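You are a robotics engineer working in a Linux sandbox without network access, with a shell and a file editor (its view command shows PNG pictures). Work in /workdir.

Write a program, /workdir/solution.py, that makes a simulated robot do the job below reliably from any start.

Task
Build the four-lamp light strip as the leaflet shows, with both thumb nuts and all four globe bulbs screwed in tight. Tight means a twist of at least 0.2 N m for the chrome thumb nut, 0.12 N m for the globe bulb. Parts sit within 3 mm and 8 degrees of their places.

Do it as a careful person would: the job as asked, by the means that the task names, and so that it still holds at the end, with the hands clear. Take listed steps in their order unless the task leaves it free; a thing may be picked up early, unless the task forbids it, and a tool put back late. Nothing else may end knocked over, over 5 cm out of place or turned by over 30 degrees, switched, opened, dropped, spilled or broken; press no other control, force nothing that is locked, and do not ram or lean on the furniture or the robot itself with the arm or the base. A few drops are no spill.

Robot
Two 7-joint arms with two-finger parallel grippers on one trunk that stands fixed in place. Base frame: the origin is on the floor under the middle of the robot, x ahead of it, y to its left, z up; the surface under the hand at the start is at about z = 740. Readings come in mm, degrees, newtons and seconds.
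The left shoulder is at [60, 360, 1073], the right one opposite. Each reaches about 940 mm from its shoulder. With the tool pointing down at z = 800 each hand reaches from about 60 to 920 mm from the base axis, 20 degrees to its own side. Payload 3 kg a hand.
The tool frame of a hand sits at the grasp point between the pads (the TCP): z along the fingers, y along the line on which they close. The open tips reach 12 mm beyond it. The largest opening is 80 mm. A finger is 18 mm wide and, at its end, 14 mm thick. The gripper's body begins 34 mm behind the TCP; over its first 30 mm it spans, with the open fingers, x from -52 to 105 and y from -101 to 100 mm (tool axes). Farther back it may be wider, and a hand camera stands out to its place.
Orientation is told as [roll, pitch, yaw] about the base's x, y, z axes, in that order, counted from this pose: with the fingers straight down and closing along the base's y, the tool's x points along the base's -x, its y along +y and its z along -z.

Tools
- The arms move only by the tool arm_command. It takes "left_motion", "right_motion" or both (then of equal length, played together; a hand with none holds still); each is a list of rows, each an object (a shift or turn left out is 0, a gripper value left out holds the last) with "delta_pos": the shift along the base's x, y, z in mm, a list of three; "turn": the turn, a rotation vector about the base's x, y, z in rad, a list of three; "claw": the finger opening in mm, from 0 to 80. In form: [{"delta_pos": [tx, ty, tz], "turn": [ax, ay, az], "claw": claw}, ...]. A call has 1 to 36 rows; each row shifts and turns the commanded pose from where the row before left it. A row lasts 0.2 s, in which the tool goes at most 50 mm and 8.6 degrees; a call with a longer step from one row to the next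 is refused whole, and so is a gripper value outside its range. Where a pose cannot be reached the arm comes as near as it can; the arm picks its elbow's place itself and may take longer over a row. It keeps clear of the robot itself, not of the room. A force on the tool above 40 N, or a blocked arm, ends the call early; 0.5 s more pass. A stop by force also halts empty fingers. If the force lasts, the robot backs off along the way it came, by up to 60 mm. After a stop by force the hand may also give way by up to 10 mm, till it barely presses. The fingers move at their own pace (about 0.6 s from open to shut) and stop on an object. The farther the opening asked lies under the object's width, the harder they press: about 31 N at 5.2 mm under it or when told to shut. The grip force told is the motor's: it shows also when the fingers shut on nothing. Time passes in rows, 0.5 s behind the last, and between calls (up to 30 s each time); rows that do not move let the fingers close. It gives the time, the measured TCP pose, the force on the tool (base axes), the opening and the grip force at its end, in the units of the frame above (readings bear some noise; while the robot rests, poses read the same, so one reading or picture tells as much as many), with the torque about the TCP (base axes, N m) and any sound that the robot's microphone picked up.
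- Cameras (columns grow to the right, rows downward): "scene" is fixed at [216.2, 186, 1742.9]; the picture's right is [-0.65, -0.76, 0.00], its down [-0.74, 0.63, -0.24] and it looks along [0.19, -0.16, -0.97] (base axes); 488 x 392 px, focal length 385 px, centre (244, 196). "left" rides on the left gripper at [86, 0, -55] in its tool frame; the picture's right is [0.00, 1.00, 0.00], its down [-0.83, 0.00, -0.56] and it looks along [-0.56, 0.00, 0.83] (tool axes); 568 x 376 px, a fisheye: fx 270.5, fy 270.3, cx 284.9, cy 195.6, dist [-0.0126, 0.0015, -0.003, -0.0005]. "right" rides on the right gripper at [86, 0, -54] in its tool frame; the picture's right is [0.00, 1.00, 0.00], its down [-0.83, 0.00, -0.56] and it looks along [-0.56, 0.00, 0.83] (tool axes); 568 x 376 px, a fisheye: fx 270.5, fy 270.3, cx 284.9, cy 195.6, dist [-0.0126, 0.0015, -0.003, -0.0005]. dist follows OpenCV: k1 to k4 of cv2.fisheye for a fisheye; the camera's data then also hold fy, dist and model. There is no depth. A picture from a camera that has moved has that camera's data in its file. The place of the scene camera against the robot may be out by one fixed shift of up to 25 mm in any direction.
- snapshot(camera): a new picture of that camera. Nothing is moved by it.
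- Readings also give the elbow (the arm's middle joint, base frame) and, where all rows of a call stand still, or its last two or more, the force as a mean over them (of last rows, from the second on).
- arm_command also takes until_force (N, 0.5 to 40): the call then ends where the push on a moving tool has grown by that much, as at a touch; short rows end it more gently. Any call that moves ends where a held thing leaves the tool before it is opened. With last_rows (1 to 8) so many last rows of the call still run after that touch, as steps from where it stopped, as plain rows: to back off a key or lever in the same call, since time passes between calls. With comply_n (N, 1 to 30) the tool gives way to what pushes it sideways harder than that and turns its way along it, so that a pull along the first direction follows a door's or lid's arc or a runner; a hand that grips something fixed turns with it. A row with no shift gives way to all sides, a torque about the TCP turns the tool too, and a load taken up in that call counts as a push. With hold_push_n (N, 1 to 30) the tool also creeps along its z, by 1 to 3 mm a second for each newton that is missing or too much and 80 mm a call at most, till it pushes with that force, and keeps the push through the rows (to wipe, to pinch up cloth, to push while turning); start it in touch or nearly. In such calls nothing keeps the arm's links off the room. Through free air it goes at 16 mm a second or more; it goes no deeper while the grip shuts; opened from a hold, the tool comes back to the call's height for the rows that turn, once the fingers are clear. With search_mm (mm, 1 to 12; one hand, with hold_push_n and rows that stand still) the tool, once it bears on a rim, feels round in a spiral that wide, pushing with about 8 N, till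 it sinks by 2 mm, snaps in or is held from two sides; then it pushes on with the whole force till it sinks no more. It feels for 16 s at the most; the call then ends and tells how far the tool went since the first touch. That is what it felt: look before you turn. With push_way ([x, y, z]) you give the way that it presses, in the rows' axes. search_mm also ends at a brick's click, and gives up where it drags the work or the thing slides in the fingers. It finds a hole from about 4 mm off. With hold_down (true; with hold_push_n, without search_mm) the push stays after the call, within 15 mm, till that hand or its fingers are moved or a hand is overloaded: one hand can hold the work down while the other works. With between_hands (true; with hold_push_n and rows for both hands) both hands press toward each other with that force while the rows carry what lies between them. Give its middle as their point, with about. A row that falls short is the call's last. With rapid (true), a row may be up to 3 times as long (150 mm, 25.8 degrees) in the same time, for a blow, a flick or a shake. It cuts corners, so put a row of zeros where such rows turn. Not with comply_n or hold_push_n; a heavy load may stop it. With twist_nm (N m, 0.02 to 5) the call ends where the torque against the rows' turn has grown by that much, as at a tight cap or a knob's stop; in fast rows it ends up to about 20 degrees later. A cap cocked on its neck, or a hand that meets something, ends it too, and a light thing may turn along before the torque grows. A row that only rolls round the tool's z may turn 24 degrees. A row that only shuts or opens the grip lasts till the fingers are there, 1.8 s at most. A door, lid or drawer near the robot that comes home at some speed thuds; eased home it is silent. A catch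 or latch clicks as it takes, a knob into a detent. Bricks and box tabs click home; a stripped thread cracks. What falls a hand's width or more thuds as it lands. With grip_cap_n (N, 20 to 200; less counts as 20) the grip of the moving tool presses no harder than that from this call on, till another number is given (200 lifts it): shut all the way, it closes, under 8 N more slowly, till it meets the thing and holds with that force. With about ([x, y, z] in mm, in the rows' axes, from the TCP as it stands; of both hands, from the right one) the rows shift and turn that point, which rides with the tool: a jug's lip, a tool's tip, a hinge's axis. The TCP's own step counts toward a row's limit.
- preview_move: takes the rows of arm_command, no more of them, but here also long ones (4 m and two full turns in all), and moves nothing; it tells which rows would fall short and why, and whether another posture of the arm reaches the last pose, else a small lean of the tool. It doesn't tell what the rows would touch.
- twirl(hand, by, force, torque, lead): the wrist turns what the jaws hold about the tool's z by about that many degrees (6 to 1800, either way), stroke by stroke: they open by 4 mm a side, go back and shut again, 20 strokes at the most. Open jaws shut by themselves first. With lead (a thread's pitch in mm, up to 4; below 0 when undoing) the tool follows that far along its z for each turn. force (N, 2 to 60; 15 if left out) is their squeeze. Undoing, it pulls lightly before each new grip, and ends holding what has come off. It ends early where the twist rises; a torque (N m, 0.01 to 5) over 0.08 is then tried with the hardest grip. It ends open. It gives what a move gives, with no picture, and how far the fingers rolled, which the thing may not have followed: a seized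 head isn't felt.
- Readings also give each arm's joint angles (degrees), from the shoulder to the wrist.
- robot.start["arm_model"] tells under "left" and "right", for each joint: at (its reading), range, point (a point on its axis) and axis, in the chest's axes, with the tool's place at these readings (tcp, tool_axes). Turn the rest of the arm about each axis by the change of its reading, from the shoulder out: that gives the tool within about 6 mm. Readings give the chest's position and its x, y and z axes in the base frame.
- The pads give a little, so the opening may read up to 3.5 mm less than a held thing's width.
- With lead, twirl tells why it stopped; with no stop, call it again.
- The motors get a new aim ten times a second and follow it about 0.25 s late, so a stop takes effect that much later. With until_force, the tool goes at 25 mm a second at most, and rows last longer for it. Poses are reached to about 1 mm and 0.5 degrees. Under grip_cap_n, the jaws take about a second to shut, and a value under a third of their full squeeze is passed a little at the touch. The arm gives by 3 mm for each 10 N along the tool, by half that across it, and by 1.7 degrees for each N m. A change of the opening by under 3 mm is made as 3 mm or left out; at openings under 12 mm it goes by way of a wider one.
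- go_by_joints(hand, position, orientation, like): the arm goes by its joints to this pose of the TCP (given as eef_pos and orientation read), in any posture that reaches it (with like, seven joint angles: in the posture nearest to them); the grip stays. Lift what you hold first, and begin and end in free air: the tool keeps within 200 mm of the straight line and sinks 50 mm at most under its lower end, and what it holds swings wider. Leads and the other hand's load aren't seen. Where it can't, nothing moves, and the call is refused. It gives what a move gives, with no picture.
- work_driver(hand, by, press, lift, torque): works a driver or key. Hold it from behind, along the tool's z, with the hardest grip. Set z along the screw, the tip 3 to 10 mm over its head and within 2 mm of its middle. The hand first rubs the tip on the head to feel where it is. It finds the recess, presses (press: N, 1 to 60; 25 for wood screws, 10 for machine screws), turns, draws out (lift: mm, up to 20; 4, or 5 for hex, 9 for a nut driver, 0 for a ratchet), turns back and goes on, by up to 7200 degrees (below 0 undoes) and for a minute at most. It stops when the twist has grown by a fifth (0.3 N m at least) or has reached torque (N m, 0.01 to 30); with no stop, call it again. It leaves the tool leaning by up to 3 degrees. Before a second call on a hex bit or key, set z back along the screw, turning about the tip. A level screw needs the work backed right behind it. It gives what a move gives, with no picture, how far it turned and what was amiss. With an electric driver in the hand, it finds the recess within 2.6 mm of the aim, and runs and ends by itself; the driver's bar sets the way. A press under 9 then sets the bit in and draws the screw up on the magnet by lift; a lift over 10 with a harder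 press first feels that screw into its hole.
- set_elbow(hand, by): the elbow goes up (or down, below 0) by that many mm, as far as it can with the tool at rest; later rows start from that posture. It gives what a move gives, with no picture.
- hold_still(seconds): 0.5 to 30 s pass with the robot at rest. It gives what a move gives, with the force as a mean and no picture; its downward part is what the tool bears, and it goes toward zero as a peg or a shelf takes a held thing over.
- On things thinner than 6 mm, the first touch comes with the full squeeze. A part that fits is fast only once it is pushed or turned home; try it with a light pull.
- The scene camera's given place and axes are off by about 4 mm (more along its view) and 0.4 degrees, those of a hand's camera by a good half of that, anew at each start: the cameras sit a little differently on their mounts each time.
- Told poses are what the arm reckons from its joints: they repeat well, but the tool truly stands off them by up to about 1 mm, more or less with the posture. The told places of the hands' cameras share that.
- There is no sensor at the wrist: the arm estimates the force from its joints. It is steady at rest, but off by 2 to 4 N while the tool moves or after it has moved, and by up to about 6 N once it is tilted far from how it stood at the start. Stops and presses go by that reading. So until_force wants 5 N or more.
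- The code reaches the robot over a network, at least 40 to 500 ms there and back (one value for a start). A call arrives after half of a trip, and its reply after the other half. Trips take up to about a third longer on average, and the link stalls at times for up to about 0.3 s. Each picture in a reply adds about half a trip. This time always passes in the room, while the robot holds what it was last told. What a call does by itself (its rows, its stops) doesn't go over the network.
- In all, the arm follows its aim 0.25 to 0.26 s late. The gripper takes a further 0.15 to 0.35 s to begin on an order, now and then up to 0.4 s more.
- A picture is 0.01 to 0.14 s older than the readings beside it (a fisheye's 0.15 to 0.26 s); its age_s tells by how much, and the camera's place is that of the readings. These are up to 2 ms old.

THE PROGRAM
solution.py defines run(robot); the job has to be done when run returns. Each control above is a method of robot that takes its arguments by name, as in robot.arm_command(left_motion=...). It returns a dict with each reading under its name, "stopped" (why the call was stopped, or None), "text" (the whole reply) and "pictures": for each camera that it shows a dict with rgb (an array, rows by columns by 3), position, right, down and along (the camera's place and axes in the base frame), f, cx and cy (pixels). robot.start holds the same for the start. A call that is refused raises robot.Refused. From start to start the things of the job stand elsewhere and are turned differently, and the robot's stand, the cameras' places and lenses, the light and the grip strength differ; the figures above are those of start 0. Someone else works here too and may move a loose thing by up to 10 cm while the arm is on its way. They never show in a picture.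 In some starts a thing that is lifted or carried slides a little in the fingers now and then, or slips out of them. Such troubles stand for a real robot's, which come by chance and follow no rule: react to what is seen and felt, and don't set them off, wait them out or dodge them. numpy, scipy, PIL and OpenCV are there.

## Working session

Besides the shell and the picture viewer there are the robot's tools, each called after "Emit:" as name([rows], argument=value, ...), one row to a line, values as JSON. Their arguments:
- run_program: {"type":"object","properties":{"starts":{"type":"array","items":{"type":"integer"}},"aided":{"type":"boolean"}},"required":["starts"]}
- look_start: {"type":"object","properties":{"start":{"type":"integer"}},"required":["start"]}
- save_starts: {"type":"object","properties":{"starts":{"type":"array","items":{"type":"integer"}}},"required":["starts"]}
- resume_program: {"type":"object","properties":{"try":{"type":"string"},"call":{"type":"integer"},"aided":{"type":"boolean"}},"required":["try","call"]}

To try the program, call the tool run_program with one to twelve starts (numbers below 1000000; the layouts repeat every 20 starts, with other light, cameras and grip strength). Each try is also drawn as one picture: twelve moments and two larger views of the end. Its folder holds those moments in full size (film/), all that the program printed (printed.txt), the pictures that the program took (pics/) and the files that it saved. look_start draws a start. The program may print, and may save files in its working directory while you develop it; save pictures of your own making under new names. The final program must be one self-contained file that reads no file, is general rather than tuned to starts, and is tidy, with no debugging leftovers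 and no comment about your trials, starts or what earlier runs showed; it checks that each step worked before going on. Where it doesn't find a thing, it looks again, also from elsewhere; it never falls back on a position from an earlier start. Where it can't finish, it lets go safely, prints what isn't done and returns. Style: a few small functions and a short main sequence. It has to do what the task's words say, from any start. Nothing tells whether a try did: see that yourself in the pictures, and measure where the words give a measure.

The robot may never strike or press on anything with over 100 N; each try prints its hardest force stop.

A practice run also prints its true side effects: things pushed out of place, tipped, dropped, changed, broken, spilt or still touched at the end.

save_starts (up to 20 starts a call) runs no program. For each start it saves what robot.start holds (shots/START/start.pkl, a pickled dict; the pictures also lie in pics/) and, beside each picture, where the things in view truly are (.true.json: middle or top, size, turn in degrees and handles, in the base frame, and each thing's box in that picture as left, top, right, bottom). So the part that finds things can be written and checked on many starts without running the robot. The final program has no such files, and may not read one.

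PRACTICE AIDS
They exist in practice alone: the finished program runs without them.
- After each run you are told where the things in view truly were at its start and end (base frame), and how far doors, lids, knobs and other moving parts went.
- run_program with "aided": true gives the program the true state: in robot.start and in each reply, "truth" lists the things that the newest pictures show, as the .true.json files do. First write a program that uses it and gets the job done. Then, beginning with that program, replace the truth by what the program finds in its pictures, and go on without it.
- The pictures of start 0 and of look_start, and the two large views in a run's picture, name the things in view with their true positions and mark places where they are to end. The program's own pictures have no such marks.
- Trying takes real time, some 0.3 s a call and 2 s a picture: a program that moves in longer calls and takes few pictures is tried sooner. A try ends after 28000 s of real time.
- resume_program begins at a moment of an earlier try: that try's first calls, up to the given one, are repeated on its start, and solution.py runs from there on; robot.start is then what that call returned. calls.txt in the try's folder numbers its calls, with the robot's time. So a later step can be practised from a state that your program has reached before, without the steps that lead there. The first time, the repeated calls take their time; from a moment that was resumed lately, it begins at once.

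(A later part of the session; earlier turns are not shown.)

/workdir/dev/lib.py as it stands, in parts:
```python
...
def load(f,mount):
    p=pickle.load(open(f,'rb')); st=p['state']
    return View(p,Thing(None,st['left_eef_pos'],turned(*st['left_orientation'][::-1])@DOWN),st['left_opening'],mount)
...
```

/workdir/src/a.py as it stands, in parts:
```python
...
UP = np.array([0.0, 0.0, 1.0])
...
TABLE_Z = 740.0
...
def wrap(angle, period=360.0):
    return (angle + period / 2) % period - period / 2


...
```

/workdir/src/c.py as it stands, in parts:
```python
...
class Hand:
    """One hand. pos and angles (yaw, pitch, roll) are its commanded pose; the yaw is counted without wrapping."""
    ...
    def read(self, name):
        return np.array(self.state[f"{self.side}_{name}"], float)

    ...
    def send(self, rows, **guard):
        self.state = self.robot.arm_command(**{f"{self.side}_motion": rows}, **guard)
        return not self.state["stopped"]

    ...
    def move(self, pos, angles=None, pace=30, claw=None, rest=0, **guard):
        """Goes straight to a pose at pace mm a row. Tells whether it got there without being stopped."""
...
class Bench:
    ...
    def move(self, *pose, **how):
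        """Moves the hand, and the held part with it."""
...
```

```bash
cd /workdir && for s in 2 3; do echo == $s; sed -n '/DONE spacer 105/,$p' runs/014_start$s/log.txt | grep -E "lower.*False|twirl|DONE|grasp|seat |reply" | sed -e 's/stopped in row.*//' -e 's/fingers rolled/rolled/' -e 's/stopped: the twist at the wrist rose to the torque asked for/TQ/' | cut -c1-210; done
```

```text
== 2
 225.5 DONE spacer 105.0 real 36s
 241.7   grasp [-0.16 -0.05 15.67] axis [  0.42  -0.01 -57.3 ] cover [485.65  49.2  816.43] yaw 89.96 tilt 0.2 [0.7  0.29] TRUE [485.0, 49.0, 828.0] foot 818.0 yaw -90.0 tilt 0
 241.7   seat cover [485.58  49.34 756.78] yaw 89.99 tilt 0.0
 251.8 DONE cover 0.0 real 39s
 270.1   grasp [-0.43  0.16 14.96] axis [  0.    -0.29 -57.3 ] thumb nut [485.36 -55.89 806.64] yaw -29.73 tilt 0.1 [0.2  0.59] TRUE [485.0, -56.0, 818.0] foot 808.0 yaw -111.0 tilt 1
 270.1   seat thumb nut [485.52 -56.66 777.78] yaw 89.99 tilt 0.0
 273.5   lower 796.4 False [484.9 -56.5 805. ] F [0.4 0.  0.7] 
 274.6   lower 796.4 False [484.9 -56.4 804.9] F [1.  0.5 0.7] 
 276.5   grasp [-0.44  0.12 14.93] axis [ -0.    -0.29 -57.3 ] thumb nut [485.37 -56.73 807.37] yaw -30.13 tilt 0.1 [0.21 0.59] TRUE [485.0, -57.0, 818.0] foot 808.0 yaw -112.0 tilt 1
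 276.5   seat thumb nut [485.67 -56.79 777.78] yaw 89.99 tilt 0.0
 279.8   lower 795.8 False [486.5 -56.7 805.4] F [ 0.7 -0.5  0.3] 
 281.0   lower 795.8 False [486.5 -56.7 805.4] F [1.2 0.3 0.4] 
 282.6   grasp [-0.44  0.05 14.81] axis [  0.    -0.29 -57.3 ] thumb nut [486.14 -56.43 806.59] yaw -30.13 tilt 0.4 [0.21 0.6 ] TRUE [487.0, -57.0, 817.0] foot 808.0 yaw -112.0 tilt 1
 282.6   seat thumb nut [485.52 -56.79 777.78] yaw 89.99 tilt 0.0
 286.0   lower 796.0 False [485.  -57.3 805.2] F [2.2 0.4 1. ] 
 287.2   lower 796.0 False [485.  -57.3 805.2] F [2.5 0.4 0.8] 
 289.1   grasp [-0.44  0.15 15.02] axis [  0.    -0.29 -57.3 ] thumb nut [485.47 -57.3  806.08] yaw -30.13 tilt 0.1 [0.16 0.59] TRUE [486.0, -57.0, 817.0] foot 807.0 yaw -112.0 tilt 1
 289.1   seat thumb nut [485.65 -56.46 777.78] yaw 89.99 tilt 0.0
 292.9   lower 796.7 False [484.6 -55.6 798.6] F [0.3 0.5 0. ] 
 358.4   twirl 1800 False [484.9 -55.  794.2] [-0.1  0.2 89.7] [-270.3    0.2   -0.1] rolled: 1170.0 | strokes: 7
 422.5   twirl 1195 False [484.7 -55.  793.1] [-0.4 -0.1 88.7] [-271.3   -0.1   -0.4] rolled: 900.0 | strokes: 6
 461.9   twirl 499 True [484.5 -54.7 794. ] [   0.     0.1 -142. ] [-142.     0.1    0. ] rolled: 224.0 | strokes: 4 | TQ
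 465.3 DONE thumb nut -105.0 real 514s
 484.2   grasp [-0.52  0.09 14.61] axis [ -0.     0.11 -57.3 ] thumb nut [484.92 153.39 807.3 ] yaw 29.96 tilt 0.3 [0.27 0.58] TRUE [485.0, 153.0, 818.0] foot 808.0 yaw -70.0 tilt 1
 484.2   seat thumb nut [485.39 154.14 777.78] yaw 89.99 tilt 0.0
 487.5   lower 795.9 False [485.3 154.6 804.9] F [ 1.1  0.2 -0.9] 
 488.6   lower 795.9 False [485.4 154.6 804.8] F [ 1.6  0.8 -1. ] 
 490.5   grasp [-0.53  0.05 14.18] axis [ -0.01   0.1  -57.3 ] thumb nut [486.03 154.43 806.82] yaw 30.46 tilt 0.2 [0.31 0.58] TRUE [486.0, 154.0, 818.0] foot 808.0 yaw -69.0 tilt 2
 490.5   seat thumb nut [485.35 154.15 777.78] yaw 89.99 tilt 0.0
 493.8   lower 795.9 False [485.5 153.5 804.8] F [1.7 0.2 0.3] 
 494.9   lower 795.9 False [485.5 153.5 804.7] F [ 1.6 -0.4 -0.1] 
 496.8   grasp [-0.52  0.01 14.53] axis [ -0.02   0.1  -57.3 ] thumb nut [486.02 153.58 806.77] yaw 29.96 tilt 0.2 [0.34 0.58] TRUE [486.0, 154.0, 818.0] foot 808.0 yaw -69.0 tilt 2
 496.8   seat thumb nut [485.44 154.03 777.78] yaw 89.99 tilt 0.0
 500.2   lower 795.9 False [484.6 154.6 803.9] F [ 2.   1.1 -0.6] 
 501.7   lower 795.9 False [483.9 154.6 797.7] F [ 1.1  0.9 -0.9] 
 565.8   twirl 1800 False [484.3 155.1 793.5] [-0.5  0.  99.1] [-260.9    0.    -0.5] rolled: 1160.0 | strokes: 7
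 629.6   twirl 1318 False [484.4 155.3 792.9] [-0.5 -0.2 98.2] [-261.8   -0.2   -0.5] rolled: 900.0 | strokes: 6
 701.0   twirl 1031 False [483.8 155.5 797. ] [-0.1 -0.1 98.1] [-261.9   -0.1   -0.1] rolled: 900.0 | strokes: 6
 762.2   twirl 594 False [484.  155.4 796.6] [  -0.3    0.2 -136.6] [-136.6    0.2   -0.3] rolled: 594.0 | strokes: 5
 786.0   twirl 200 False [485.2 155.1 793.3] [   0.    -0.1 -156.9] [-156.9   -0.1    0. ] rolled: 200.0 | strokes: 3
 841.2   twirl 1098 True [484.6 154.2 796.8] [  0.    0.6 169.1] [-190.9    0.6    0. ] rolled: 393.0 | strokes: 6 | TQ
 844.6 DONE thumb nut 105.0 real 870s
 865.9   grasp [ 0.26  0.13 19.62] axis [ -0.06  -0.19 -57.3 ] sleeve [485.02  -2.57 816.88] yaw -0.04 tilt 0.3 [0.76 0.75] TRUE [484.0, -2.0, 830.0] foot 818.0 yaw -90.0 tilt 0
 865.9   seat sleeve [485.48  -2.74 777.78] yaw 89.99 tilt 0.0
 869.1   lower 795.0 False [486.6  -3.1 820.2] F [ 2.6  1.5 -1. ] 
 870.3   lower 795.0 False [486.6  -3.2 820.2] F [ 2.3  1.4 -1.1] 
 872.1   grasp [ 0.17  0.26 18.51] axis [ -0.19  -0.17 -57.3 ] sleeve [485.9   -2.43 817.7 ] yaw -0.04 tilt 0.3 [0.73 0.71] TRUE [486.0, -2.0, 829.0] foot 817.0 yaw -81.0 tilt 2
 872.1   seat sleeve [485.57  -2.88 777.78] yaw 89.99 tilt 0.0
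 875.3   lower 794.1 False [486.3  -3.4 820.5] F [ 0.8  0.3 -2.3] 
 876.5   lower 794.1 False [486.3  -3.1 820.5] F [ 0.6  0.8 -0.7] 
 878.2   grasp [ 0.12  0.15 18.83] axis [ -0.31  -0.17 -57.3 ] sleeve [485.86  -2.74 816.67] yaw -0.04 tilt 0.3 [0.72 0.72] TRUE [486.0, -2.0, 829.0] foot 816.0 yaw -81.0 tilt 1
 878.2   seat sleeve [485.57  -2.74 777.78] yaw 89.99 tilt 0.0
 881.3   lower 794.2 False [485.2  -3.7 820.5] F [ 1.6  0.7 -1.4] 
 882.6   lower 794.2 False [485.3  -3.9 820.5] F [1.7 0.7 1.3] 
 884.2   grasp [ 0.07  0.06 18.92] axis [ -0.43  -0.17 -57.3 ] sleeve [485.24  -3.54 816.38] yaw -0.04 tilt 0.1 [0.77 0.72] TRUE [485.0, -3.0, 828.0] foot 816.0 yaw -81.0 tilt 1
 884.2   seat sleeve [485.64  -2.81 777.78] yaw 89.99 tilt 0.0
 887.6   lower 794.6 False [485.4  -2.7 820.4] F [1.9 0.2 0.3] 
 888.7   lower 794.6 False [485.3  -2.4 820.4] F [ 1.4  0.8 -0.1] 
 890.4   grasp [ 0.05  0.31 19.55] axis [ -0.52  -0.13 -57.3 ] sleeve [484.93  -2.22 816.75] yaw -0.04 tilt 0.1 [0.75 0.72] TRUE [485.0, -2.0, 829.0] foot 817.0 yaw -81.0 tilt 1
 890.4   seat sleeve [485.64  -2.58 777.78] yaw 89.99 tilt 0.0
 893.7   lower 794.6 False [486.6  -3.1 820.4] F [2.8 1.3 0.2] 
 894.9   lower 794.6 False [486.7  -3.2 820.4] F [1.6 1.6 1.2] 
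 896.5   grasp [ 0.01  0.11 19.06] axis [ -0.63  -0.15 -57.3 ] sleeve [486.27  -2.27 817.14] yaw -0.04 tilt 0.2 [0.76 0.72] TRUE [486.0, -2.0, 829.0] foot 817.0 yaw -81.0 tilt 1
 896.5   seat sleeve [485.61  -3.01 777.78] yaw 89.99 tilt 0.0
 899.8   lower 794.3 False [486.6  -3.2 820.5] F [ 1.4  1.4 -1.1] 
 901.0   lower 794.3 False [486.8  -3.3 820.5] F [1.6 1.6 1.1] 
 902.7   grasp [ 0.01  0.15 19.22] axis [ -0.71  -0.14 -57.3 ] sleeve [487.    -2.93 816.08] yaw 0.46 tilt 0.2 [0.76 0.72] TRUE [487.0, -3.0, 828.0] foot 816.0 yaw -81.0 tilt 1
 902.7   seat sleeve [485.71  -2.89 777.78] yaw 89.99 tilt 0.0
 907.7   lower 795.0 False [484.4  -4.2 797.9] F [ 2.3  0.6 -0.1] 
 911.2 DONE sleeve -52.5 real 122s
 927.2   grasp [ 0.4  -0.12 19.32] axis [  0.23   0.11 -57.3 ] sleeve [485.65 101.65 817.08] yaw -59.71 tilt 0.0 [0.77 0.76] TRUE [485.0, 102.0, 829.0] foot 818.0 yaw -150.0 tilt 0
 927.2   seat sleeve [485.67 101.5  777.78] yaw 89.99 tilt 0.0
 932.2   lower 794.7 False [486.1 100.8 797.6] F [1.2 0.1 0.2] 
 935.5 DONE sleeve 52.5 real 35s
 952.3   grasp [ 0.75 -0.06 19.69] axis [  0.05  -0.11 -57.3 ] sleeve [ 485.83 -108.26  817.21] yaw 44.94 tilt 0.1 [0.8  0.75] TRUE [485.0, -108.0, 830.0] foot 818.0 yaw -46.0 tilt 0
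 952.3   seat sleeve [ 485.84 -107.99  777.78] yaw 89.99 tilt 0.0
 955.6   lower 794.9 False [ 486.7 -109.1  820.4] F [ 2.9  2.  -0.6] 
 956.8   lower 794.9 False [ 486.3 -108.4  820.7] F [ 1.7  0.8 -0.4] 
 958.4   grasp [ 0.74 -0.13 19.41] axis [  0.02  -0.1  -57.3 ] sleeve [ 485.82 -108.17  816.29] yaw 44.84 tilt 0.1 [0.82 0.74] TRUE [486.0, -108.0, 829.0] foot 817.0 yaw -53.0 tilt 0
 958.4   seat sleeve [ 485.89 -108.03  777.78] yaw 89.99 tilt 0.0
 961.6   lower 795.3 False [ 487.1 -108.6  820.4] F [ 2.1  0.5 -0.5] 
 962.9   lower 795.3 False [ 487.2 -108.7  820.4] F [3. 2. 0.] 
 964.7   grasp [ 0.75 -0.14 19.37] axis [  0.01  -0.09 -57.3 ] sleeve [ 486.52 -108.3   817.54] yaw 45.34 tilt 0.4 [0.81 0.74] TRUE [486.0, -108.0, 830.0] foot 818.0 yaw -53.0 tilt 1
 964.7   seat sleeve [ 486.   -107.92  777.78] yaw 89.99 tilt 0.0
 968.0   lower 794.6 False [ 486.1 -108.1  820.7] F [0.9 0.7 0.7] 
 969.2   lower 794.6 False [ 486.1 -108.2  820.7] F [2.5 1.8 1.5] 
 970.9   grasp [ 0.8  -0.06 19.61] axis [  0.01  -0.07 -57.3 ] sleeve [ 485.5  -107.19  815.69] yaw 44.84 tilt 0.1 [0.8  0.74] TRUE [485.0, -107.0, 828.0] foot 816.0 yaw -53.0 tilt 0
 970.9   seat sleeve [ 485.89 -108.17  777.78] yaw 89.99 tilt 0.0
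 974.2   lower 795.7 False [ 486.6 -108.5  820.5] F [ 1.6  1.4 -0.1] 
 975.5   lower 795.7 False [ 486.6 -108.   820.4] F [ 1.1  1.5 -0.8] 
 977.3   grasp [ 0.81 -0.07 19.33] axis [ -0.    -0.06 -57.3 ] sleeve [ 486.05 -107.95  817.57] yaw 44.84 tilt 0.3 [0.81 0.74] TRUE [486.0, -108.0, 830.0] foot 818.0 yaw -53.0 tilt 1
 977.3   seat sleeve [ 485.96 -107.93  777.78] yaw 89.99 tilt 0.0
 980.5   lower 794.9 False [ 486.1 -109.3  820.5] F [ 2.4  0.5 -0.6] 
 981.7   lower 794.9 False [ 486.1 -109.1  820.5] F [ 1.9  0.8 -0.6] 
 983.4   grasp [ 0.82 -0.07 19.57] axis [ -0.03  -0.06 -57.3 ] sleeve [ 485.65 -108.72  816.73] yaw 45.34 tilt 0.2 [0.82 0.74] TRUE [485.0, -109.0, 829.0] foot 817.0 yaw -53.0 tilt 0
 983.4   seat sleeve [ 486.11 -107.89  777.78] yaw 89.99 tilt 0.0
 986.5   lower 794.9 False [ 487.5 -108.7  820.5] F [2.1 1.2 0.1] 
 987.7   lower 794.9 False [ 487.6 -108.7  820.5] F [2.4 0.6 0. ] 
 989.4   grasp [ 0.79 -0.07 18.98] axis [ -0.08  -0.05 -57.3 ] sleeve [ 486.98 -108.43  817.02] yaw 44.84 tilt 0.2 [0.79 0.74] TRUE [487.0, -109.0, 829.0] foot 817.0 yaw -53.0 tilt 0
 989.4   seat sleeve [ 485.83 -107.97  777.78] yaw 89.99 tilt 0.0
 992.7   lower 794.7 False [ 485.3 -107.9  820.3] F [ 1.3  1.2 -0.3] 
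 994.0   lower 794.7 False [ 485.3 -108.2  819.8] F [ 2.5  1.  -0.1] 
 995.8   grasp [ 0.83 -0.05 19.4 ] axis [ -0.09  -0.04 -57.3 ] sleeve [ 484.91 -107.5   817.6 ] yaw 44.84 tilt 0.1 [0.79 0.74] TRUE [485.0, -107.0, 830.0] foot 818.0 yaw -53.0 tilt 0
 995.8   seat sleeve [ 486.15 -107.86  777.78] yaw 89.99 tilt 0.0
 999.2   lower 793.9 False [ 488.9 -108.1  820.5] F [1.9 0.7 0. ] 
1000.5   lower 793.9 False [ 488.7 -107.7  820.5] F [1.6 1.3 0.5] 
1002.2   grasp [ 0.81 -0.24 19.04] axis [ -0.13  -0.04 -57.3 ] sleeve [ 487.77 -107.34  815.55] yaw 45.34 tilt 0.2 [0.78 0.74] TRUE [488.0, -107.0, 828.0] foot 816.0 yaw -53.0 tilt 0
1002.2   seat sleeve [ 485.82 -108.12  777.78] yaw 89.99 tilt 0.0
1007.2   lower 795.1 False [ 485.  -108.8  797.6] F [ 2.1  2.2 -0.3] 
1010.7 DONE sleeve -157.5 real 148s
1027.9   grasp [ 0.44 -0.07 19.57] axis [ -0.25   0.08 -57.3 ] sleeve [485.   207.41 816.93] yaw 45.17 tilt 0.2 [0.79 0.75] TRUE [484.0, 207.0, 830.0] foot 818.0 yaw -46.0 tilt 0
1027.9   seat sleeve [484.79 207.09 777.78] yaw 89.99 tilt 0.0
1032.8   lower 794.8 False [485.3 206.4 797.4] F [1.  1.3 0.6] 
1036.5 DONE sleeve 157.5 real 37s
1056.2   grasp [ 0.49  0.12 49.84] axis [ -0.07  -0.31 -57.3 ] bulb [485.3   -2.45 815.96] yaw -30.02 tilt 0.1 [0.48 0.81] TRUE [334.0, -195.0, 789.0] foot 752.0 yaw -90.0 tilt 0
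1056.2   seat bulb [485.98  -2.45 781.78] yaw 89.99 tilt 0.0
1060.2   lower 837.7 False [487.2  -2.5 840.6] F [ 2.5  1.  -0.1] 
1137.0   twirl 1229 True [484.2  -2.8 833.3] [   0.4    0.1 -132.9] [-132.9    0.1    0.4] rolled: 1078.0 | strokes: 8 | TQ
1140.5 DONE bulb -52.5 real 180s
1160.4   grasp [-0.18  0.21 49.81] axis [ -0.13  -0.07 -57.3 ] bulb [486.06 101.12 815.5 ] yaw 29.87 tilt 0.1 [0.46 0.8 ] TRUE [485.0, 101.0, 855.0] foot 817.0 yaw -61.0 tilt 1
1160.4   seat bulb [485.46 101.21 781.78] yaw 89.99 tilt 0.0
1164.4   lower 837.6 False [484.8 100.7 839.7] F [ 1.   0.6 -0.8] 
1241.4   twirl 1229 True [483.6 102.3 832.2] [  -0.5    0.5 -133.1] [-133.1    0.5   -0.5] rolled: 1067.0 | strokes: 8 | TQ
1244.7 DONE bulb 52.5 real 192s
1265.2   grasp [-0.01 -0.19 50.23] axis [ -0.09   0.18 -57.3 ] bulb [ 486.52 -107.82  816.17] yaw 0.09 tilt 0.2 [0.49 0.8 ] TRUE [486.0, -108.0, 855.0] foot 817.0 yaw -91.0 tilt 1
1265.2   seat bulb [ 486.29 -107.25  781.78] yaw 89.99 tilt 0.0
1269.4   lower 837.7 False [ 486.8 -107.8  840.8] F [ 1.5  1.  -0.1] 
1347.4   twirl 1229 True [ 484.6 -108.   832.7] [   0.     0.6 -132.9] [-132.9    0.6   -0. ] rolled: 1077.0 | strokes: 8 | TQ
1350.8 DONE bulb -157.5 real 191s
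1373.2   grasp [-0.57 -0.29 50.  ] axis [ -0.62   0.17 -57.3 ] bulb [485.27 206.49 815.9 ] yaw 0.03 tilt 0.6 [0.51 0.78] TRUE [484.0, 207.0, 855.0] foot 817.0 yaw -90.0 tilt 0
1373.2   seat bulb [485.45 206.59 781.78] yaw 89.99 tilt 0.0
1377.3   lower 837.7 False [484.3 206.7 840.2] F [1.  1.3 0.7] 
1454.7   twirl 1229 True [484.5 207.2 832.8] [   0.7    1.  -132.2] [-132.2    1.     0.7] rolled: 1059.0 | strokes: 8 | TQ
1458.1 DONE bulb 157.5 real 194s
== 3
 214.6 DONE spacer 105.0 real 37s
 229.8   grasp [-0.54 -0.11 16.49] axis [  0.17  -0.28 -57.3 ] cover [484.51  49.76 816.81] yaw 90.00 tilt 0.2 [0.74 0.3 ] TRUE [485.0, 50.0, 829.0] foot 818.0 yaw -90.0 tilt 0
 229.8   seat cover [484.48  49.55 756.71] yaw 89.99 tilt 0.0
 236.1   lower 770.5 False [484.8  49.9 772.9] F [-0.4 -1.4 -0.9] 
 239.5 DONE cover 0.0 real 36s
 282.6   grasp [ 0.13  0.14 16.2 ] axis [ -0.1   -0.19 -57.3 ] thumb nut [484.3  -55.26 806.79] yaw 29.93 tilt 0.2 [0.17 0.65] TRUE [485.0, -55.0, 818.0] foot 808.0 yaw -59.0 tilt 1
 282.6   seat thumb nut [484.18 -55.3  777.71] yaw 89.99 tilt 0.0
 286.0   lower 797.2 False [483.7 -55.6 799.7] F [-0.4 -0.1  0.1] 
 350.6   twirl 1800 False [484.6 -55.5 797.2] [ 0.6 -0.4 90.4] [-269.6   -0.4    0.6] rolled: 1170.0 | strokes: 7
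 413.0   twirl 955 False [484.4 -54.4 792.2] [-0.2 -0.6 89.8] [-270.2   -0.6   -0.2] rolled: 900.0 | strokes: 6
 443.1   twirl 200 False [484.7 -54.4 792.5] [   0.    -0.4 -110.2] [-110.2   -0.4    0. ] rolled: 200.0 | strokes: 3
 468.1   twirl 249 False [484.5 -54.9 794.4] [   0.1   -0.2 -178.2] [-178.2   -0.2    0.1] rolled: 249.0 | strokes: 3
 503.2   twirl 200 True [484.1 -55.1 793.3] [   0.     0.6 -139.9] [-139.9    0.6    0. ] rolled: 137.0 | strokes: 4 | TQ
 506.4 DONE thumb nut -105.0 real 640s
 523.3   grasp [-0.64  0.   15.49] axis [ -0.08  -0.11 -57.3 ] thumb nut [484.57 154.17 807.01] yaw 29.93 tilt 0.0 [0.39 0.63] TRUE [485.0, 154.0, 818.0] foot 808.0 yaw -61.0 tilt 0
 523.3   seat thumb nut [484.39 154.7  777.71] yaw 89.99 tilt 0.0
 526.7   lower 796.4 False [483.2 154.8 798.6] F [-0.8 -0.3  0.3] 
 589.2   twirl 1800 False [484.1 155.2 794.6] [ 0.1  0.6 98.2] [-261.8    0.6    0.1] rolled: 1160.0 | strokes: 7
 651.3   twirl 1101 False [484.1 155.4 793.4] [-0.4 -0.7 98.2] [-261.8   -0.7   -0.4] rolled: 900.0 | strokes: 6
 690.5   twirl 476 True [483.3 155.  793.8] [   0.     0.  -142.6] [-142.6    0.     0. ] rolled: 236.0 | strokes: 4 | TQ
 693.6 DONE thumb nut 105.0 real 416s
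 711.6   grasp [ 0.61  0.38 19.63] axis [  0.02   0.12 -57.3 ] sleeve [483.54  -3.97 816.87] yaw 59.80 tilt 0.1 [0.77 0.76] TRUE [484.0, -4.0, 830.0] foot 818.0 yaw -30.0 tilt 0
 711.6   seat sleeve [483.65  -3.05 777.71] yaw 89.99 tilt 0.0
 719.6 DONE sleeve -52.5 real 36s
 735.0   grasp [ 0.26 -0.07 19.51] axis [ -0.1  -0.  -57.3] sleeve [484.55 101.33 817.09] yaw -60.00 tilt 0.1 [0.77 0.76] TRUE [485.0, 101.0, 830.0] foot 818.0 yaw -150.0 tilt 0
 735.0   seat sleeve [485.1  102.33 777.71] yaw 89.99 tilt 0.0
 738.1   lower 794.7 False [485.9 102.7 819.9] F [-0.6 -0.1  0.1] 
 740.8   lower 794.7 False [485.4 102.6 797.3] F [-0.3 -0.6 -0.1] 
 744.2 DONE sleeve 52.5 real 41s
 761.8   grasp [-0.62 -0.07 19.85] axis [  0.25   0.1  -57.3 ] sleeve [ 484.06 -107.27  816.65] yaw 104.96 tilt 0.0 [0.79 0.74] TRUE [484.0, -107.0, 830.0] foot 818.0 yaw 14.0 tilt 0
 761.8   seat sleeve [ 483.91 -107.87  777.71] yaw 89.99 tilt 0.0
 770.0 DONE sleeve -157.5 real 39s
 787.5   grasp [ 0.06 -0.16 19.88] axis [ -0.24  -0.12 -57.3 ] sleeve [484.83 206.53 816.72] yaw 44.83 tilt 0.2 [0.79 0.75] TRUE [485.0, 207.0, 830.0] foot 818.0 yaw -46.0 tilt 0
 787.5   seat sleeve [485.13 207.64 777.71] yaw 89.99 tilt 0.0
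 795.7 DONE sleeve 157.5 real 35s
 814.8   grasp [-0.41 -0.27 49.76] axis [  0.23   0.08 -57.3 ] bulb [484.27  -3.21 815.54] yaw -29.60 tilt 0.3 [0.47 0.8 ] TRUE [335.0, -195.0, 789.0] foot 752.0 yaw -90.0 tilt 0
 814.8   seat bulb [483.61  -3.42 781.71] yaw 89.99 tilt 0.0
 818.5   lower 837.3 False [483.6  -2.8 839.5] F [0.1 0.2 0. ] 
 894.8   twirl 1229 True [484.2  -3.  833.8] [  -0.2   -0.2 -132.9] [-132.9   -0.2   -0.2] rolled: 1078.0 | strokes: 8 | TQ
 898.0 DONE bulb -52.5 real 187s
 917.1   grasp [ 0.02  0.07 50.05] axis [ -0.77  -0.11 -57.29] bulb [484.48 101.58 815.55] yaw 29.77 tilt 0.8 [0.48 0.8 ] TRUE [485.0, 102.0, 855.0] foot 817.0 yaw -61.0 tilt 0
 917.1   seat bulb [484.59 101.95 781.71] yaw 89.99 tilt 0.0
 921.1   lower 837.7 False [483.9 102.  839.6] F [-0.9 -0.4  0.8] 
 996.7   twirl 1229 True [482.8 102.4 831.9] [   1.     0.9 -133.4] [-133.4    0.9    1. ] rolled: 1068.0 | strokes: 8 | TQ
 999.9 DONE bulb 52.5 real 181s
1019.5   grasp [ 0.7  -0.25 50.36] axis [ -0.16   0.19 -57.3 ] bulb [ 485.16 -107.77  815.64] yaw -0.24 tilt 0.1 [0.52 0.81] TRUE [485.0, -107.0, 855.0] foot 817.0 yaw -90.0 tilt 0
1019.5   seat bulb [ 483.99 -108.25  781.71] yaw 89.99 tilt 0.0
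1099.0   twirl 1229 True [ 484.2 -107.1  837.2] [  -0.3    0.4 -131.3] [-131.3    0.4   -0.3] rolled: 1078.0 | strokes: 8 | TQ
1102.1 DONE bulb -157.5 real 178s
1123.4   grasp [-0.27 -0.28 50.22] axis [ -0.95   0.15 -57.29] bulb [484.89 206.6  815.08] yaw 0.08 tilt 1.1 [0.46 0.81] TRUE [485.0, 207.0, 854.0] foot 817.0 yaw -90.0 tilt 0
1123.4   seat bulb [485.03 206.91 781.71] yaw 89.99 tilt 0.0
1127.2   lower 838.0 False [483.6 207.1 840.1] F [-0.9 -0.8  1.1] 
1203.7   twirl 1229 True [483.3 208.1 834.3] [   0.7    1.  -133. ] [-133.     1.     0.7] rolled: 1059.0 | strokes: 8 | TQ
1206.9 DONE bulb 157.5 real 169s
```

```bash
cd /workdir && python3 - <<'E'
import pickle,cv2,numpy as np
ims=[]
for f in ['runs/014_start1/v041.pkl','runs/014_start1/v038.pkl','runs/014_start0/v044.pkl','runs/014_start0/v056.pkl']:
    ims.append(pickle.load(open(f,'rb'))['rgb'])
im=np.vstack([np.hstack(ims[:2]),np.hstack(ims[2:])])
cv2.imwrite('m.png',cv2.resize(im[...,::-1],None,fx=1.4,fy=1.4,interpolation=cv2.INTER_CUBIC))
E
```

```text
(no output)
```

View /workdir/m.png

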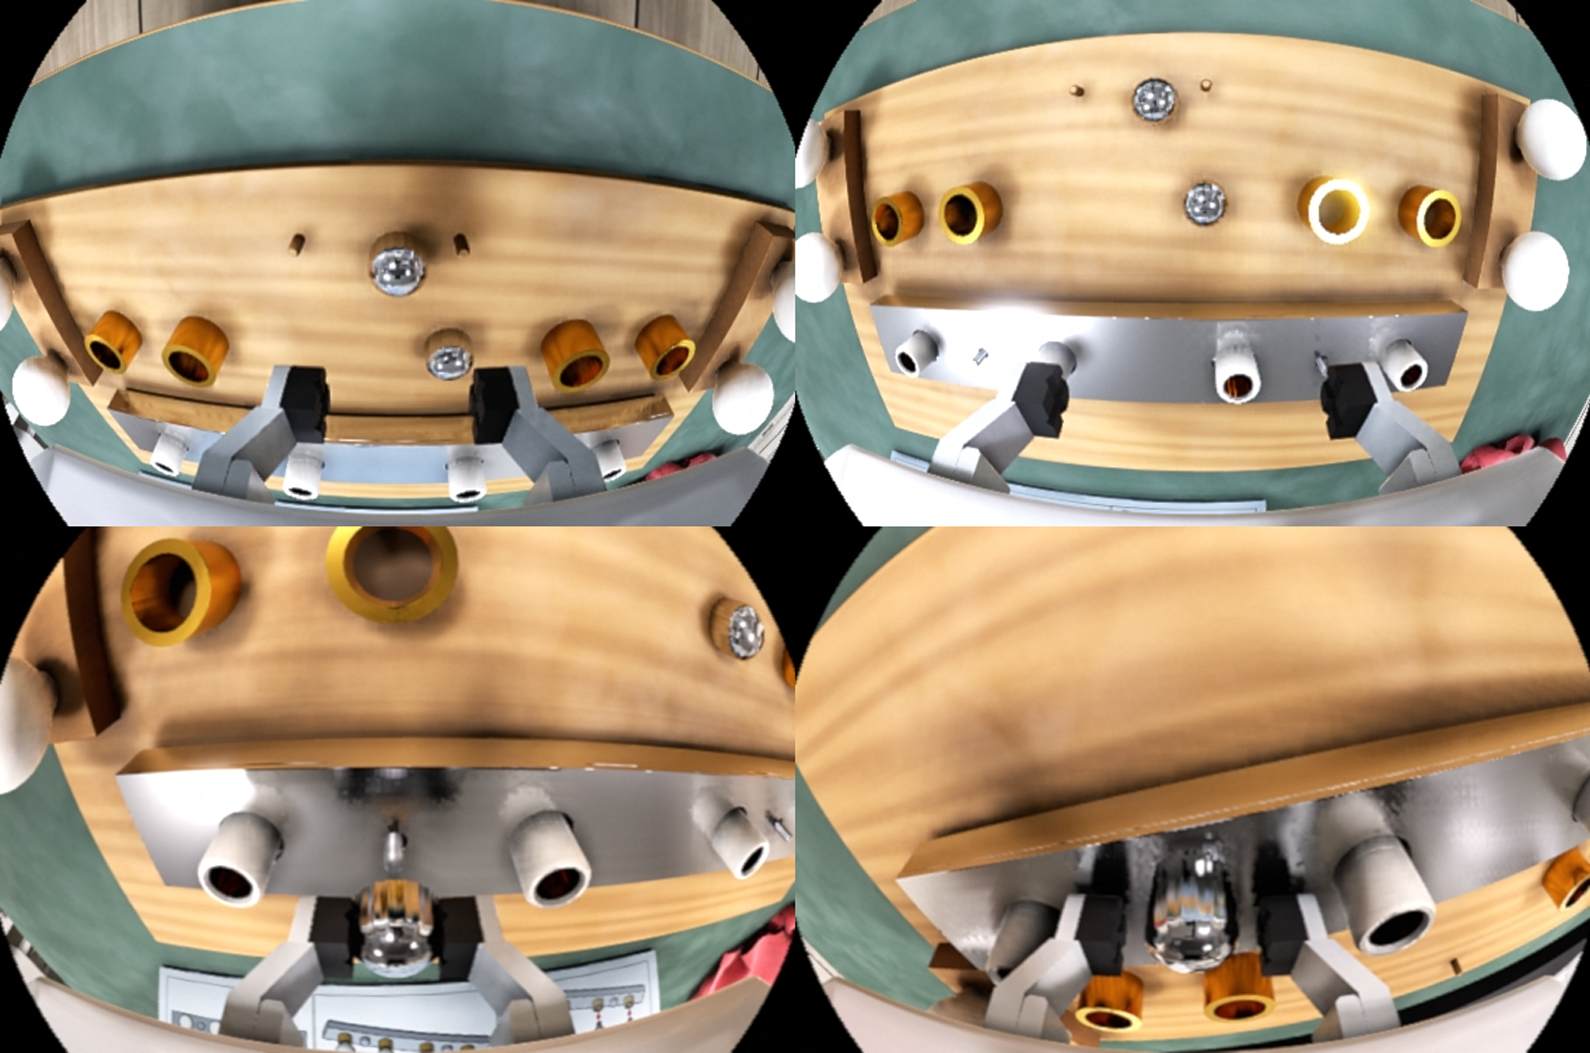

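```bash
cd /workdir && cat dev/lib.py | head -60; cat > dev/aim.py <<'E'
import re,sys,numpy as np
np.set_printoptions(precision=1,suppress=True,sign=' ',floatmode='fixed')
def vec(s): return np.array([float(x) for x in s.split()])
for f in sys.argv[1:]:
    L=open(f).read().split('\n'); first=True; print(f)
    for i,l in enumerate(L):
        if '  grasp ' in l and first:
            lk=[x for x in L[i-3:i] if ' look ' in x][-1]
            v=re.findall(r'\[([^\]]*)\]',lk); p=vec(v[0]); cmd=vec(v[2])
            g=re.findall(r'\[([^\]]*)\]',l); w=vec(g[2])
            sl=[x for x in L[i:i+4] if '  seat ' in x][0]; s=vec(re.findall(r'\[([^\]]*)\]',sl)[0])
            lo=[x for x in L[i:i+6] if '  lower ' in x][0]; q=vec(re.findall(r'\[([^\]]*)\]',lo)[0])
            print('  %-10s'%sl.split()[2][:10],'corr',(s-w)[:2],'read-cmd',(p-cmd)[:2],'miss',(q-(p+s-w))[:2], 'yaw',vec(v[1])[2])
            first=False
        if 'DONE' in l: first=True
E
python3 dev/aim.py runs/014_start[0-3]/log.txt
```

```text
import pickle,glob,time,sys
exec(open('/workdir/src/a.py').read()+open('/workdir/src/b.py').read())
np.set_printoptions(precision=2,suppress=True,linewidth=170)
DOWN=np.diag([-1.,1.,-1.])
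def load(f,mount):
    p=pickle.load(open(f,'rb')); st=p['state']
    return View(p,Thing(None,st['left_eef_pos'],turned(*st['left_orientation'][::-1])@DOWN),st['left_opening'],mount)
def layout():
    R=turned(90)
    T=[Thing(HOLDER,(333,y,752),R) for y in(220,155,-55,-120)]+[Thing(SPACER,(333,y,752)) for y in(85,15)]+[Thing(NUT,(397,y,752)) for y in(85,15)]
    T+=[Thing(SLEEVE,(397,y,752)) for y in(222,155,-55,-122)]+[Thing(BULB,(x,y,752)) for x in(335,419) for y in(295,-195)]
    return T+[Thing(COVER,(573,50,752),R),Thing(PAN,(485,50,752),R)]
def err(t,T):
    o=min([o for o in T if o.kind is t.kind],key=lambda o:np.linalg.norm(o.pos-t.pos)); return t.pos-o.pos
def draw(v,things,sc=3,crop=None):
    im=cv2.resize(v.picture['rgb'],None,fx=sc,fy=sc,interpolation=cv2.INTER_CUBIC)
    for t in things:
        for u in v.outline(t,things,1.5)[1]: cv2.circle(im,tuple(np.round(((u+.5)*sc-.5)*16).astype(int)),12,(0,255,0) if t.kind is not PAN else(255,0,0),-1,cv2.LINE_AA,4)
    if crop is not None:
        u=(v.project(np.array(crop[0],float))*sc).astype(int); im=cv2.getRectSubPix(im,crop[1],(int(u[0]),int(u[1])))
    return np.ascontiguousarray(im[::-1,::-1,::-1])
runs/014_start0/log.txt
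  lampholder corr [-0.8 -0.4] read-cmd [ 0.4  0.3] miss [ 0.6 -0.7] yaw -29.9
  lampholder corr [ 0.3 -0.1] read-cmd [-0.2  0.2] miss [-0.1 -0.8] yaw -29.7
  lampholder corr [ 0.3  1.1] read-cmd [-0.1 -0.6] miss [-0.4 -0.2] yaw -135.0
  lampholder corr [ 0.4 -0.2] read-cmd [-0.3  0.1] miss [ 0.0  0.3] yaw 45.2
  spacer     corr [ 0.2 -0.0] read-cmd [-0.0  0.0] miss [ 0.3 -0.2] yaw -44.3
  spacer     corr [ 0.1 -0.2] read-cmd [-0.1  0.1] miss [-0.2 -0.7] yaw -44.6
  cover      corr [-1.1 -0.2] read-cmd [ 0.4  0.1] miss [-0.1 -0.6] yaw -90.2
  thumb      corr [-0.1  0.3] read-cmd [-0.1 -0.2] miss [ 0.5 -0.3] yaw -0.4
  thumb      corr [-0.0 -1.0] read-cmd [-0.2  0.2] miss [ 0.3  0.0] yaw -0.2
runs/014_start1/log.txt
  lampholder corr [-0.2  0.0] read-cmd [ 0.1 -0.1] miss [ 0.1 -0.3] yaw -29.6
  lampholder corr [-0.5  0.1] read-cmd [ 0.2 -0.2] miss [-0.0 -0.8] yaw -29.7
  lampholder corr [-0.6 -0.5] read-cmd [ 0.5  0.3] miss [ 0.0 -0.1] yaw -134.6
  lampholder corr [ 0.2  0.4] read-cmd [-0.1 -0.1] miss [-0.1 -0.3] yaw 45.2
  spacer     corr [ 1.0  0.8] read-cmd [-0.4 -0.4] miss [ 0.3 -0.2] yaw -44.8
  spacer     corr [ 0.4  0.1] read-cmd [-0.2 -0.1] miss [ 0.0  0.1] yaw 44.7
  cover      corr [-1.0  1.0] read-cmd [ 0.0  0.0] miss [-0.0  0.5] yaw -90.3
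runs/014_start2/log.txt
  lampholder corr [ 0.2  0.9] read-cmd [-0.1 -0.4] miss [ 0.3  0.3] yaw -29.4
  lampholder corr [ 0.8  0.6] read-cmd [-0.4 -0.2] miss [ 0.8 -0.4] yaw -29.4
  lampholder corr [ 0.5 -0.1] read-cmd [-0.4  0.2] miss [ 0.9  0.1] yaw -135.3
  lampholder corr [-0.1 -0.4] read-cmd [ 0.2  0.3] miss [-0.6  0.3] yaw 44.9
  spacer     corr [ 0.3 -0.5] read-cmd [-0.1  0.4] miss [ 0.3 -0.7] yaw -44.7
  spacer     corr [ 0.5  0.5] read-cmd [-0.3 -0.2] miss [ 0.2 -0.2] yaw -44.7
  cover      corr [-0.1  0.1] read-cmd [ 0.1 -0.1] miss [ 0.4 -0.6] yaw -90.2
  thumb      corr [ 0.2 -0.8] read-cmd [ 0.0  0.2] miss [-0.2  0.3] yaw 0.2
  thumb      corr [ 0.5  0.8] read-cmd [-0.5 -0.3] miss [ 0.4  0.7] yaw 0.0
  sleeve     corr [ 0.5 -0.2] read-cmd [-0.2  0.1] miss [ 0.8 -0.5] yaw 30.1
  sleeve     corr [ 0.0 -0.2] read-cmd [-0.1 -0.0] miss [-0.0 -0.5] yaw -30.0
  sleeve     corr [ 0.0  0.3] read-cmd [-0.1 -0.3] miss [ 0.2 -0.8] yaw -31.0
  sleeve     corr [-0.2 -0.3] read-cmd [-0.1  0.3] miss [ 0.2 -0.5] yaw -29.7
  bulb       corr [ 0.7  0.0] read-cmd [-0.2  0.1] miss [ 0.8 -0.1] yaw -0.3
  bulb       corr [-0.6  0.1] read-cmd [ 0.1 -0.5] miss [-0.3 -0.4] yaw -0.7
  bulb       corr [-0.2  0.6] read-cmd [ 0.3  0.0] miss [ 0.4 -0.6] yaw -0.6
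  bulb       corr [ 0.2  0.1] read-cmd [ 0.0 -0.2] miss [-0.6  0.0] yaw 0.0
runs/014_start3/log.txt
  lampholder corr [ 0.4 -0.1] read-cmd [-0.2  0.0] miss [-0.3 -0.3] yaw -29.8
  lampholder corr [ 0.8 -0.5] read-cmd [-0.3  0.4] miss [ 0.1 -0.1] yaw -29.9
  lampholder corr [ 0.4 -0.7] read-cmd [-0.1  0.4] miss [ 0.5 -0.2] yaw -135.0
  lampholder corr [ 0.3  0.5] read-cmd [-0.1 -0.3] miss [ 0.5  0.2] yaw 44.9
  spacer     corr [ 0.4 -0.1] read-cmd [-0.1  0.1] miss [ 0.5 -0.3] yaw -44.7
  spacer     corr [-0.1 -0.0] read-cmd [ 0.2 -0.0] miss [-0.2  0.0] yaw -44.8
  cover      corr [-0.0 -0.2] read-cmd [ 0.1  0.1] miss [ 0.1 -0.2] yaw -89.8
  thumb      corr [-0.1 -0.0] read-cmd [ 0.0 -0.1] miss [-0.6 -0.2] yaw 0.4
  thumb      corr [-0.2  0.5] read-cmd [ 0.1 -0.3] miss [-0.5  0.1] yaw -0.6
  sleeve     corr [ 0.1  0.9] read-cmd [-0.2 -0.5] miss [ 0.3 -0.3] yaw 30.5
  sleeve     corr [ 0.6  1.0] read-cmd [-0.2 -0.3] miss [ 0.5  0.4] yaw -30.4
  sleeve     corr [-0.1 -0.6] read-cmd [-0.3  0.5] miss [-0.2 -0.4] yaw 30.1
  sleeve     corr [ 0.3  1.1] read-cmd [ 0.1 -0.2] miss [ 0.0  0.3] yaw -30.4
  bulb       corr [-0.7 -0.2] read-cmd [ 0.1  0.2] miss [ 0.1  0.6] yaw -0.2
  bulb       corr [ 0.1  0.4] read-cmd [-0.2 -0.2] miss [-0.7  0.0] yaw -0.9
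  bulb       corr [-1.2 -0.5] read-cmd [ 0.2  0.2] miss [ 0.5 -0.2] yaw -0.2
  bulb       corr [ 0.1  0.3] read-cmd [-0.0 -0.3] miss [-1.3  0.1] yaw 0.0
```

```bash
cd /workdir && cat > dev/e_pos.py <<'E'
def run(robot):
    np.set_printoptions(precision=2, suppress=True, sign=' ', floatmode='fixed')
    f = open('log2.txt', 'w')
    Hand(robot, "right").move([400, -420, TABLE_Z + 310])
    h = Hand(robot, 'left')
    def rep(tag, n=4):
        P = [h.read('eef_pos')]; O = [h.read('orientation')]
        for _ in range(n - 1):
            h.send([{}]); P.append(h.read('eef_pos')); O.append(h.read('orientation'))
        print('%-14s' % tag, 'first', P[0] - h.pos, 'mean', np.mean(P[1:], 0) - h.pos, 'sd', np.std(P[1:], 0), 'ori', wrap(np.mean(O[1:], 0)[::-1] - h.angles), 'F', h.read('force'), file=f, flush=True)
    h.move([485, 0, 900], [-30, 0, 0], rest=3); rep('arrive', 8)
    for k in range(3):
        h.move(h.pos - 10 * UP, pace=3, rest=2); rep('down 10')
    for k in range(2):
        h.move(h.pos - 3 * UP, pace=1.5, rest=2); rep('down 3')
    h.move(h.pos + 36 * UP, pace=6, rest=2); rep('up 36')
    h.move(h.pos - 20 * UP, pace=3, rest=0, until_force=7); rep('down 20 uf')
    for d in ([.4, 0, 0], [-.4, 0, 0], [0, .4, 0], [0, -.4, 0]):
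        for k in range(4):
            h.move(h.pos + d, rest=2); rep('step %s' % d[:2])
    for k in range(2):
        h.move(h.pos - 3 * UP, pace=1.5, rest=2); rep('down 3')
    for k in range(4):
        h.move(h.pos, h.angles + [0.15, 0, 0], rest=2); rep('yaw .15')
    for k in range(4):
        h.move([400, 100 * k - 100, 900], rest=0); h.move([485, 0, 900], rest=0); h.move([485, 0, 870], pace=10, rest=3); rep('come back')
        h.move(h.pos - 15 * UP, pace=3, rest=2); rep('down 15')
E
cat src/a.py src/b.py src/c.py dev/e_pos.py > solution.py; grep -n "twirl" runs/014_start3/calls.txt | head -5 | cut -c1-200
```

```text
162:162 350.6 s twirl
166:166 413.0 s twirl
170:170 443.1 s twirl
174:174 468.1 s twirl
178:178 503.2 s twirl
```

Emit:
run_program(starts=[2], aided=true)

```text
start 2: the program ran to its end; ended at 179 s after 165 calls; force stops 0; side effects: none; picture: runs/015_start2/film.png
truly, at the start (base frame, mm): porcelain lampholder middle [333.0, 220.0, 775.0], turned -90.0 degrees; brass lamp sleeve middle [397.0, 222.0, 764.0], turned -90.0 degrees; porcelain lampholder middle [333.0, 155.0, 775.0], turned -90.0 degrees; brass lamp sleeve middle [397.0, 155.0, 764.0], turned -90.0 degrees; porcelain lampholder middle [333.0, -55.0, 775.0], turned -90.0 degrees; brass lamp sleeve middle [397.0, -55.0, 764.0], turned -90.0 degrees; porcelain lampholder middle [333.0, -120.0, 775.0], turned -90.0 degrees; brass lamp sleeve middle [397.0, -122.0, 764.0], turned -90.0 degrees; black spacer middle [333.0, 85.0, 762.0], turned -90.0 degrees; black spacer middle [333.0, 15.0, 762.0], turned -90.0 degrees; chrome lamp cover middle [573.0, 50.0, 762.0], turned -90.0 degrees; chrome thumb nut middle [397.0, 85.0, 761.0], turned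 -90.0 degrees; chrome thumb nut middle [397.0, 15.0, 761.0], turned -90.0 degrees; globe bulb middle [335.0, 295.0, 789.0], turned -90.0 degrees; globe bulb middle [419.0, 295.0, 789.0], turned -90.0 degrees; globe bulb middle [335.0, -195.0, 789.0], turned -90.0 degrees
truly, at the end (base frame, mm): porcelain lampholder middle [333.0, 220.0, 775.0], turned -90.0 degrees; brass lamp sleeve middle [397.0, 222.0, 764.0], turned -90.0 degrees; porcelain lampholder middle [333.0, 155.0, 775.0], turned -90.0 degrees; brass lamp sleeve middle [397.0, 155.0, 764.0], turned -90.0 degrees; porcelain lampholder middle [333.0, -55.0, 775.0], turned -90.0 degrees; brass lamp sleeve middle [397.0, -55.0, 764.0], turned -90.0 degrees; porcelain lampholder middle [333.0, -120.0, 775.0], turned -90.0 degrees; brass lamp sleeve middle [397.0, -122.0, 764.0], turned -90.0 degrees; black spacer middle [333.0, 85.0, 762.0], turned -90.0 degrees; black spacer middle [333.0, 15.0, 762.0], turned -90.0 degrees; chrome lamp cover middle [573.0, 50.0, 762.0], turned -90.0 degrees; chrome thumb nut middle [397.0, 85.0, 761.0], turned -90.0 degrees; chrome thumb nut middle [397.0, 15.0, 761.0], turned -90.0 degrees; globe bulb middle [335.0, 295.0, 789.0], turned -90.0 degrees; globe bulb middle [419.0, 295.0, 789.0], turned -90.0 degrees; globe bulb middle [335.0, -195.0, 789.0], turned -90.0 degrees
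```

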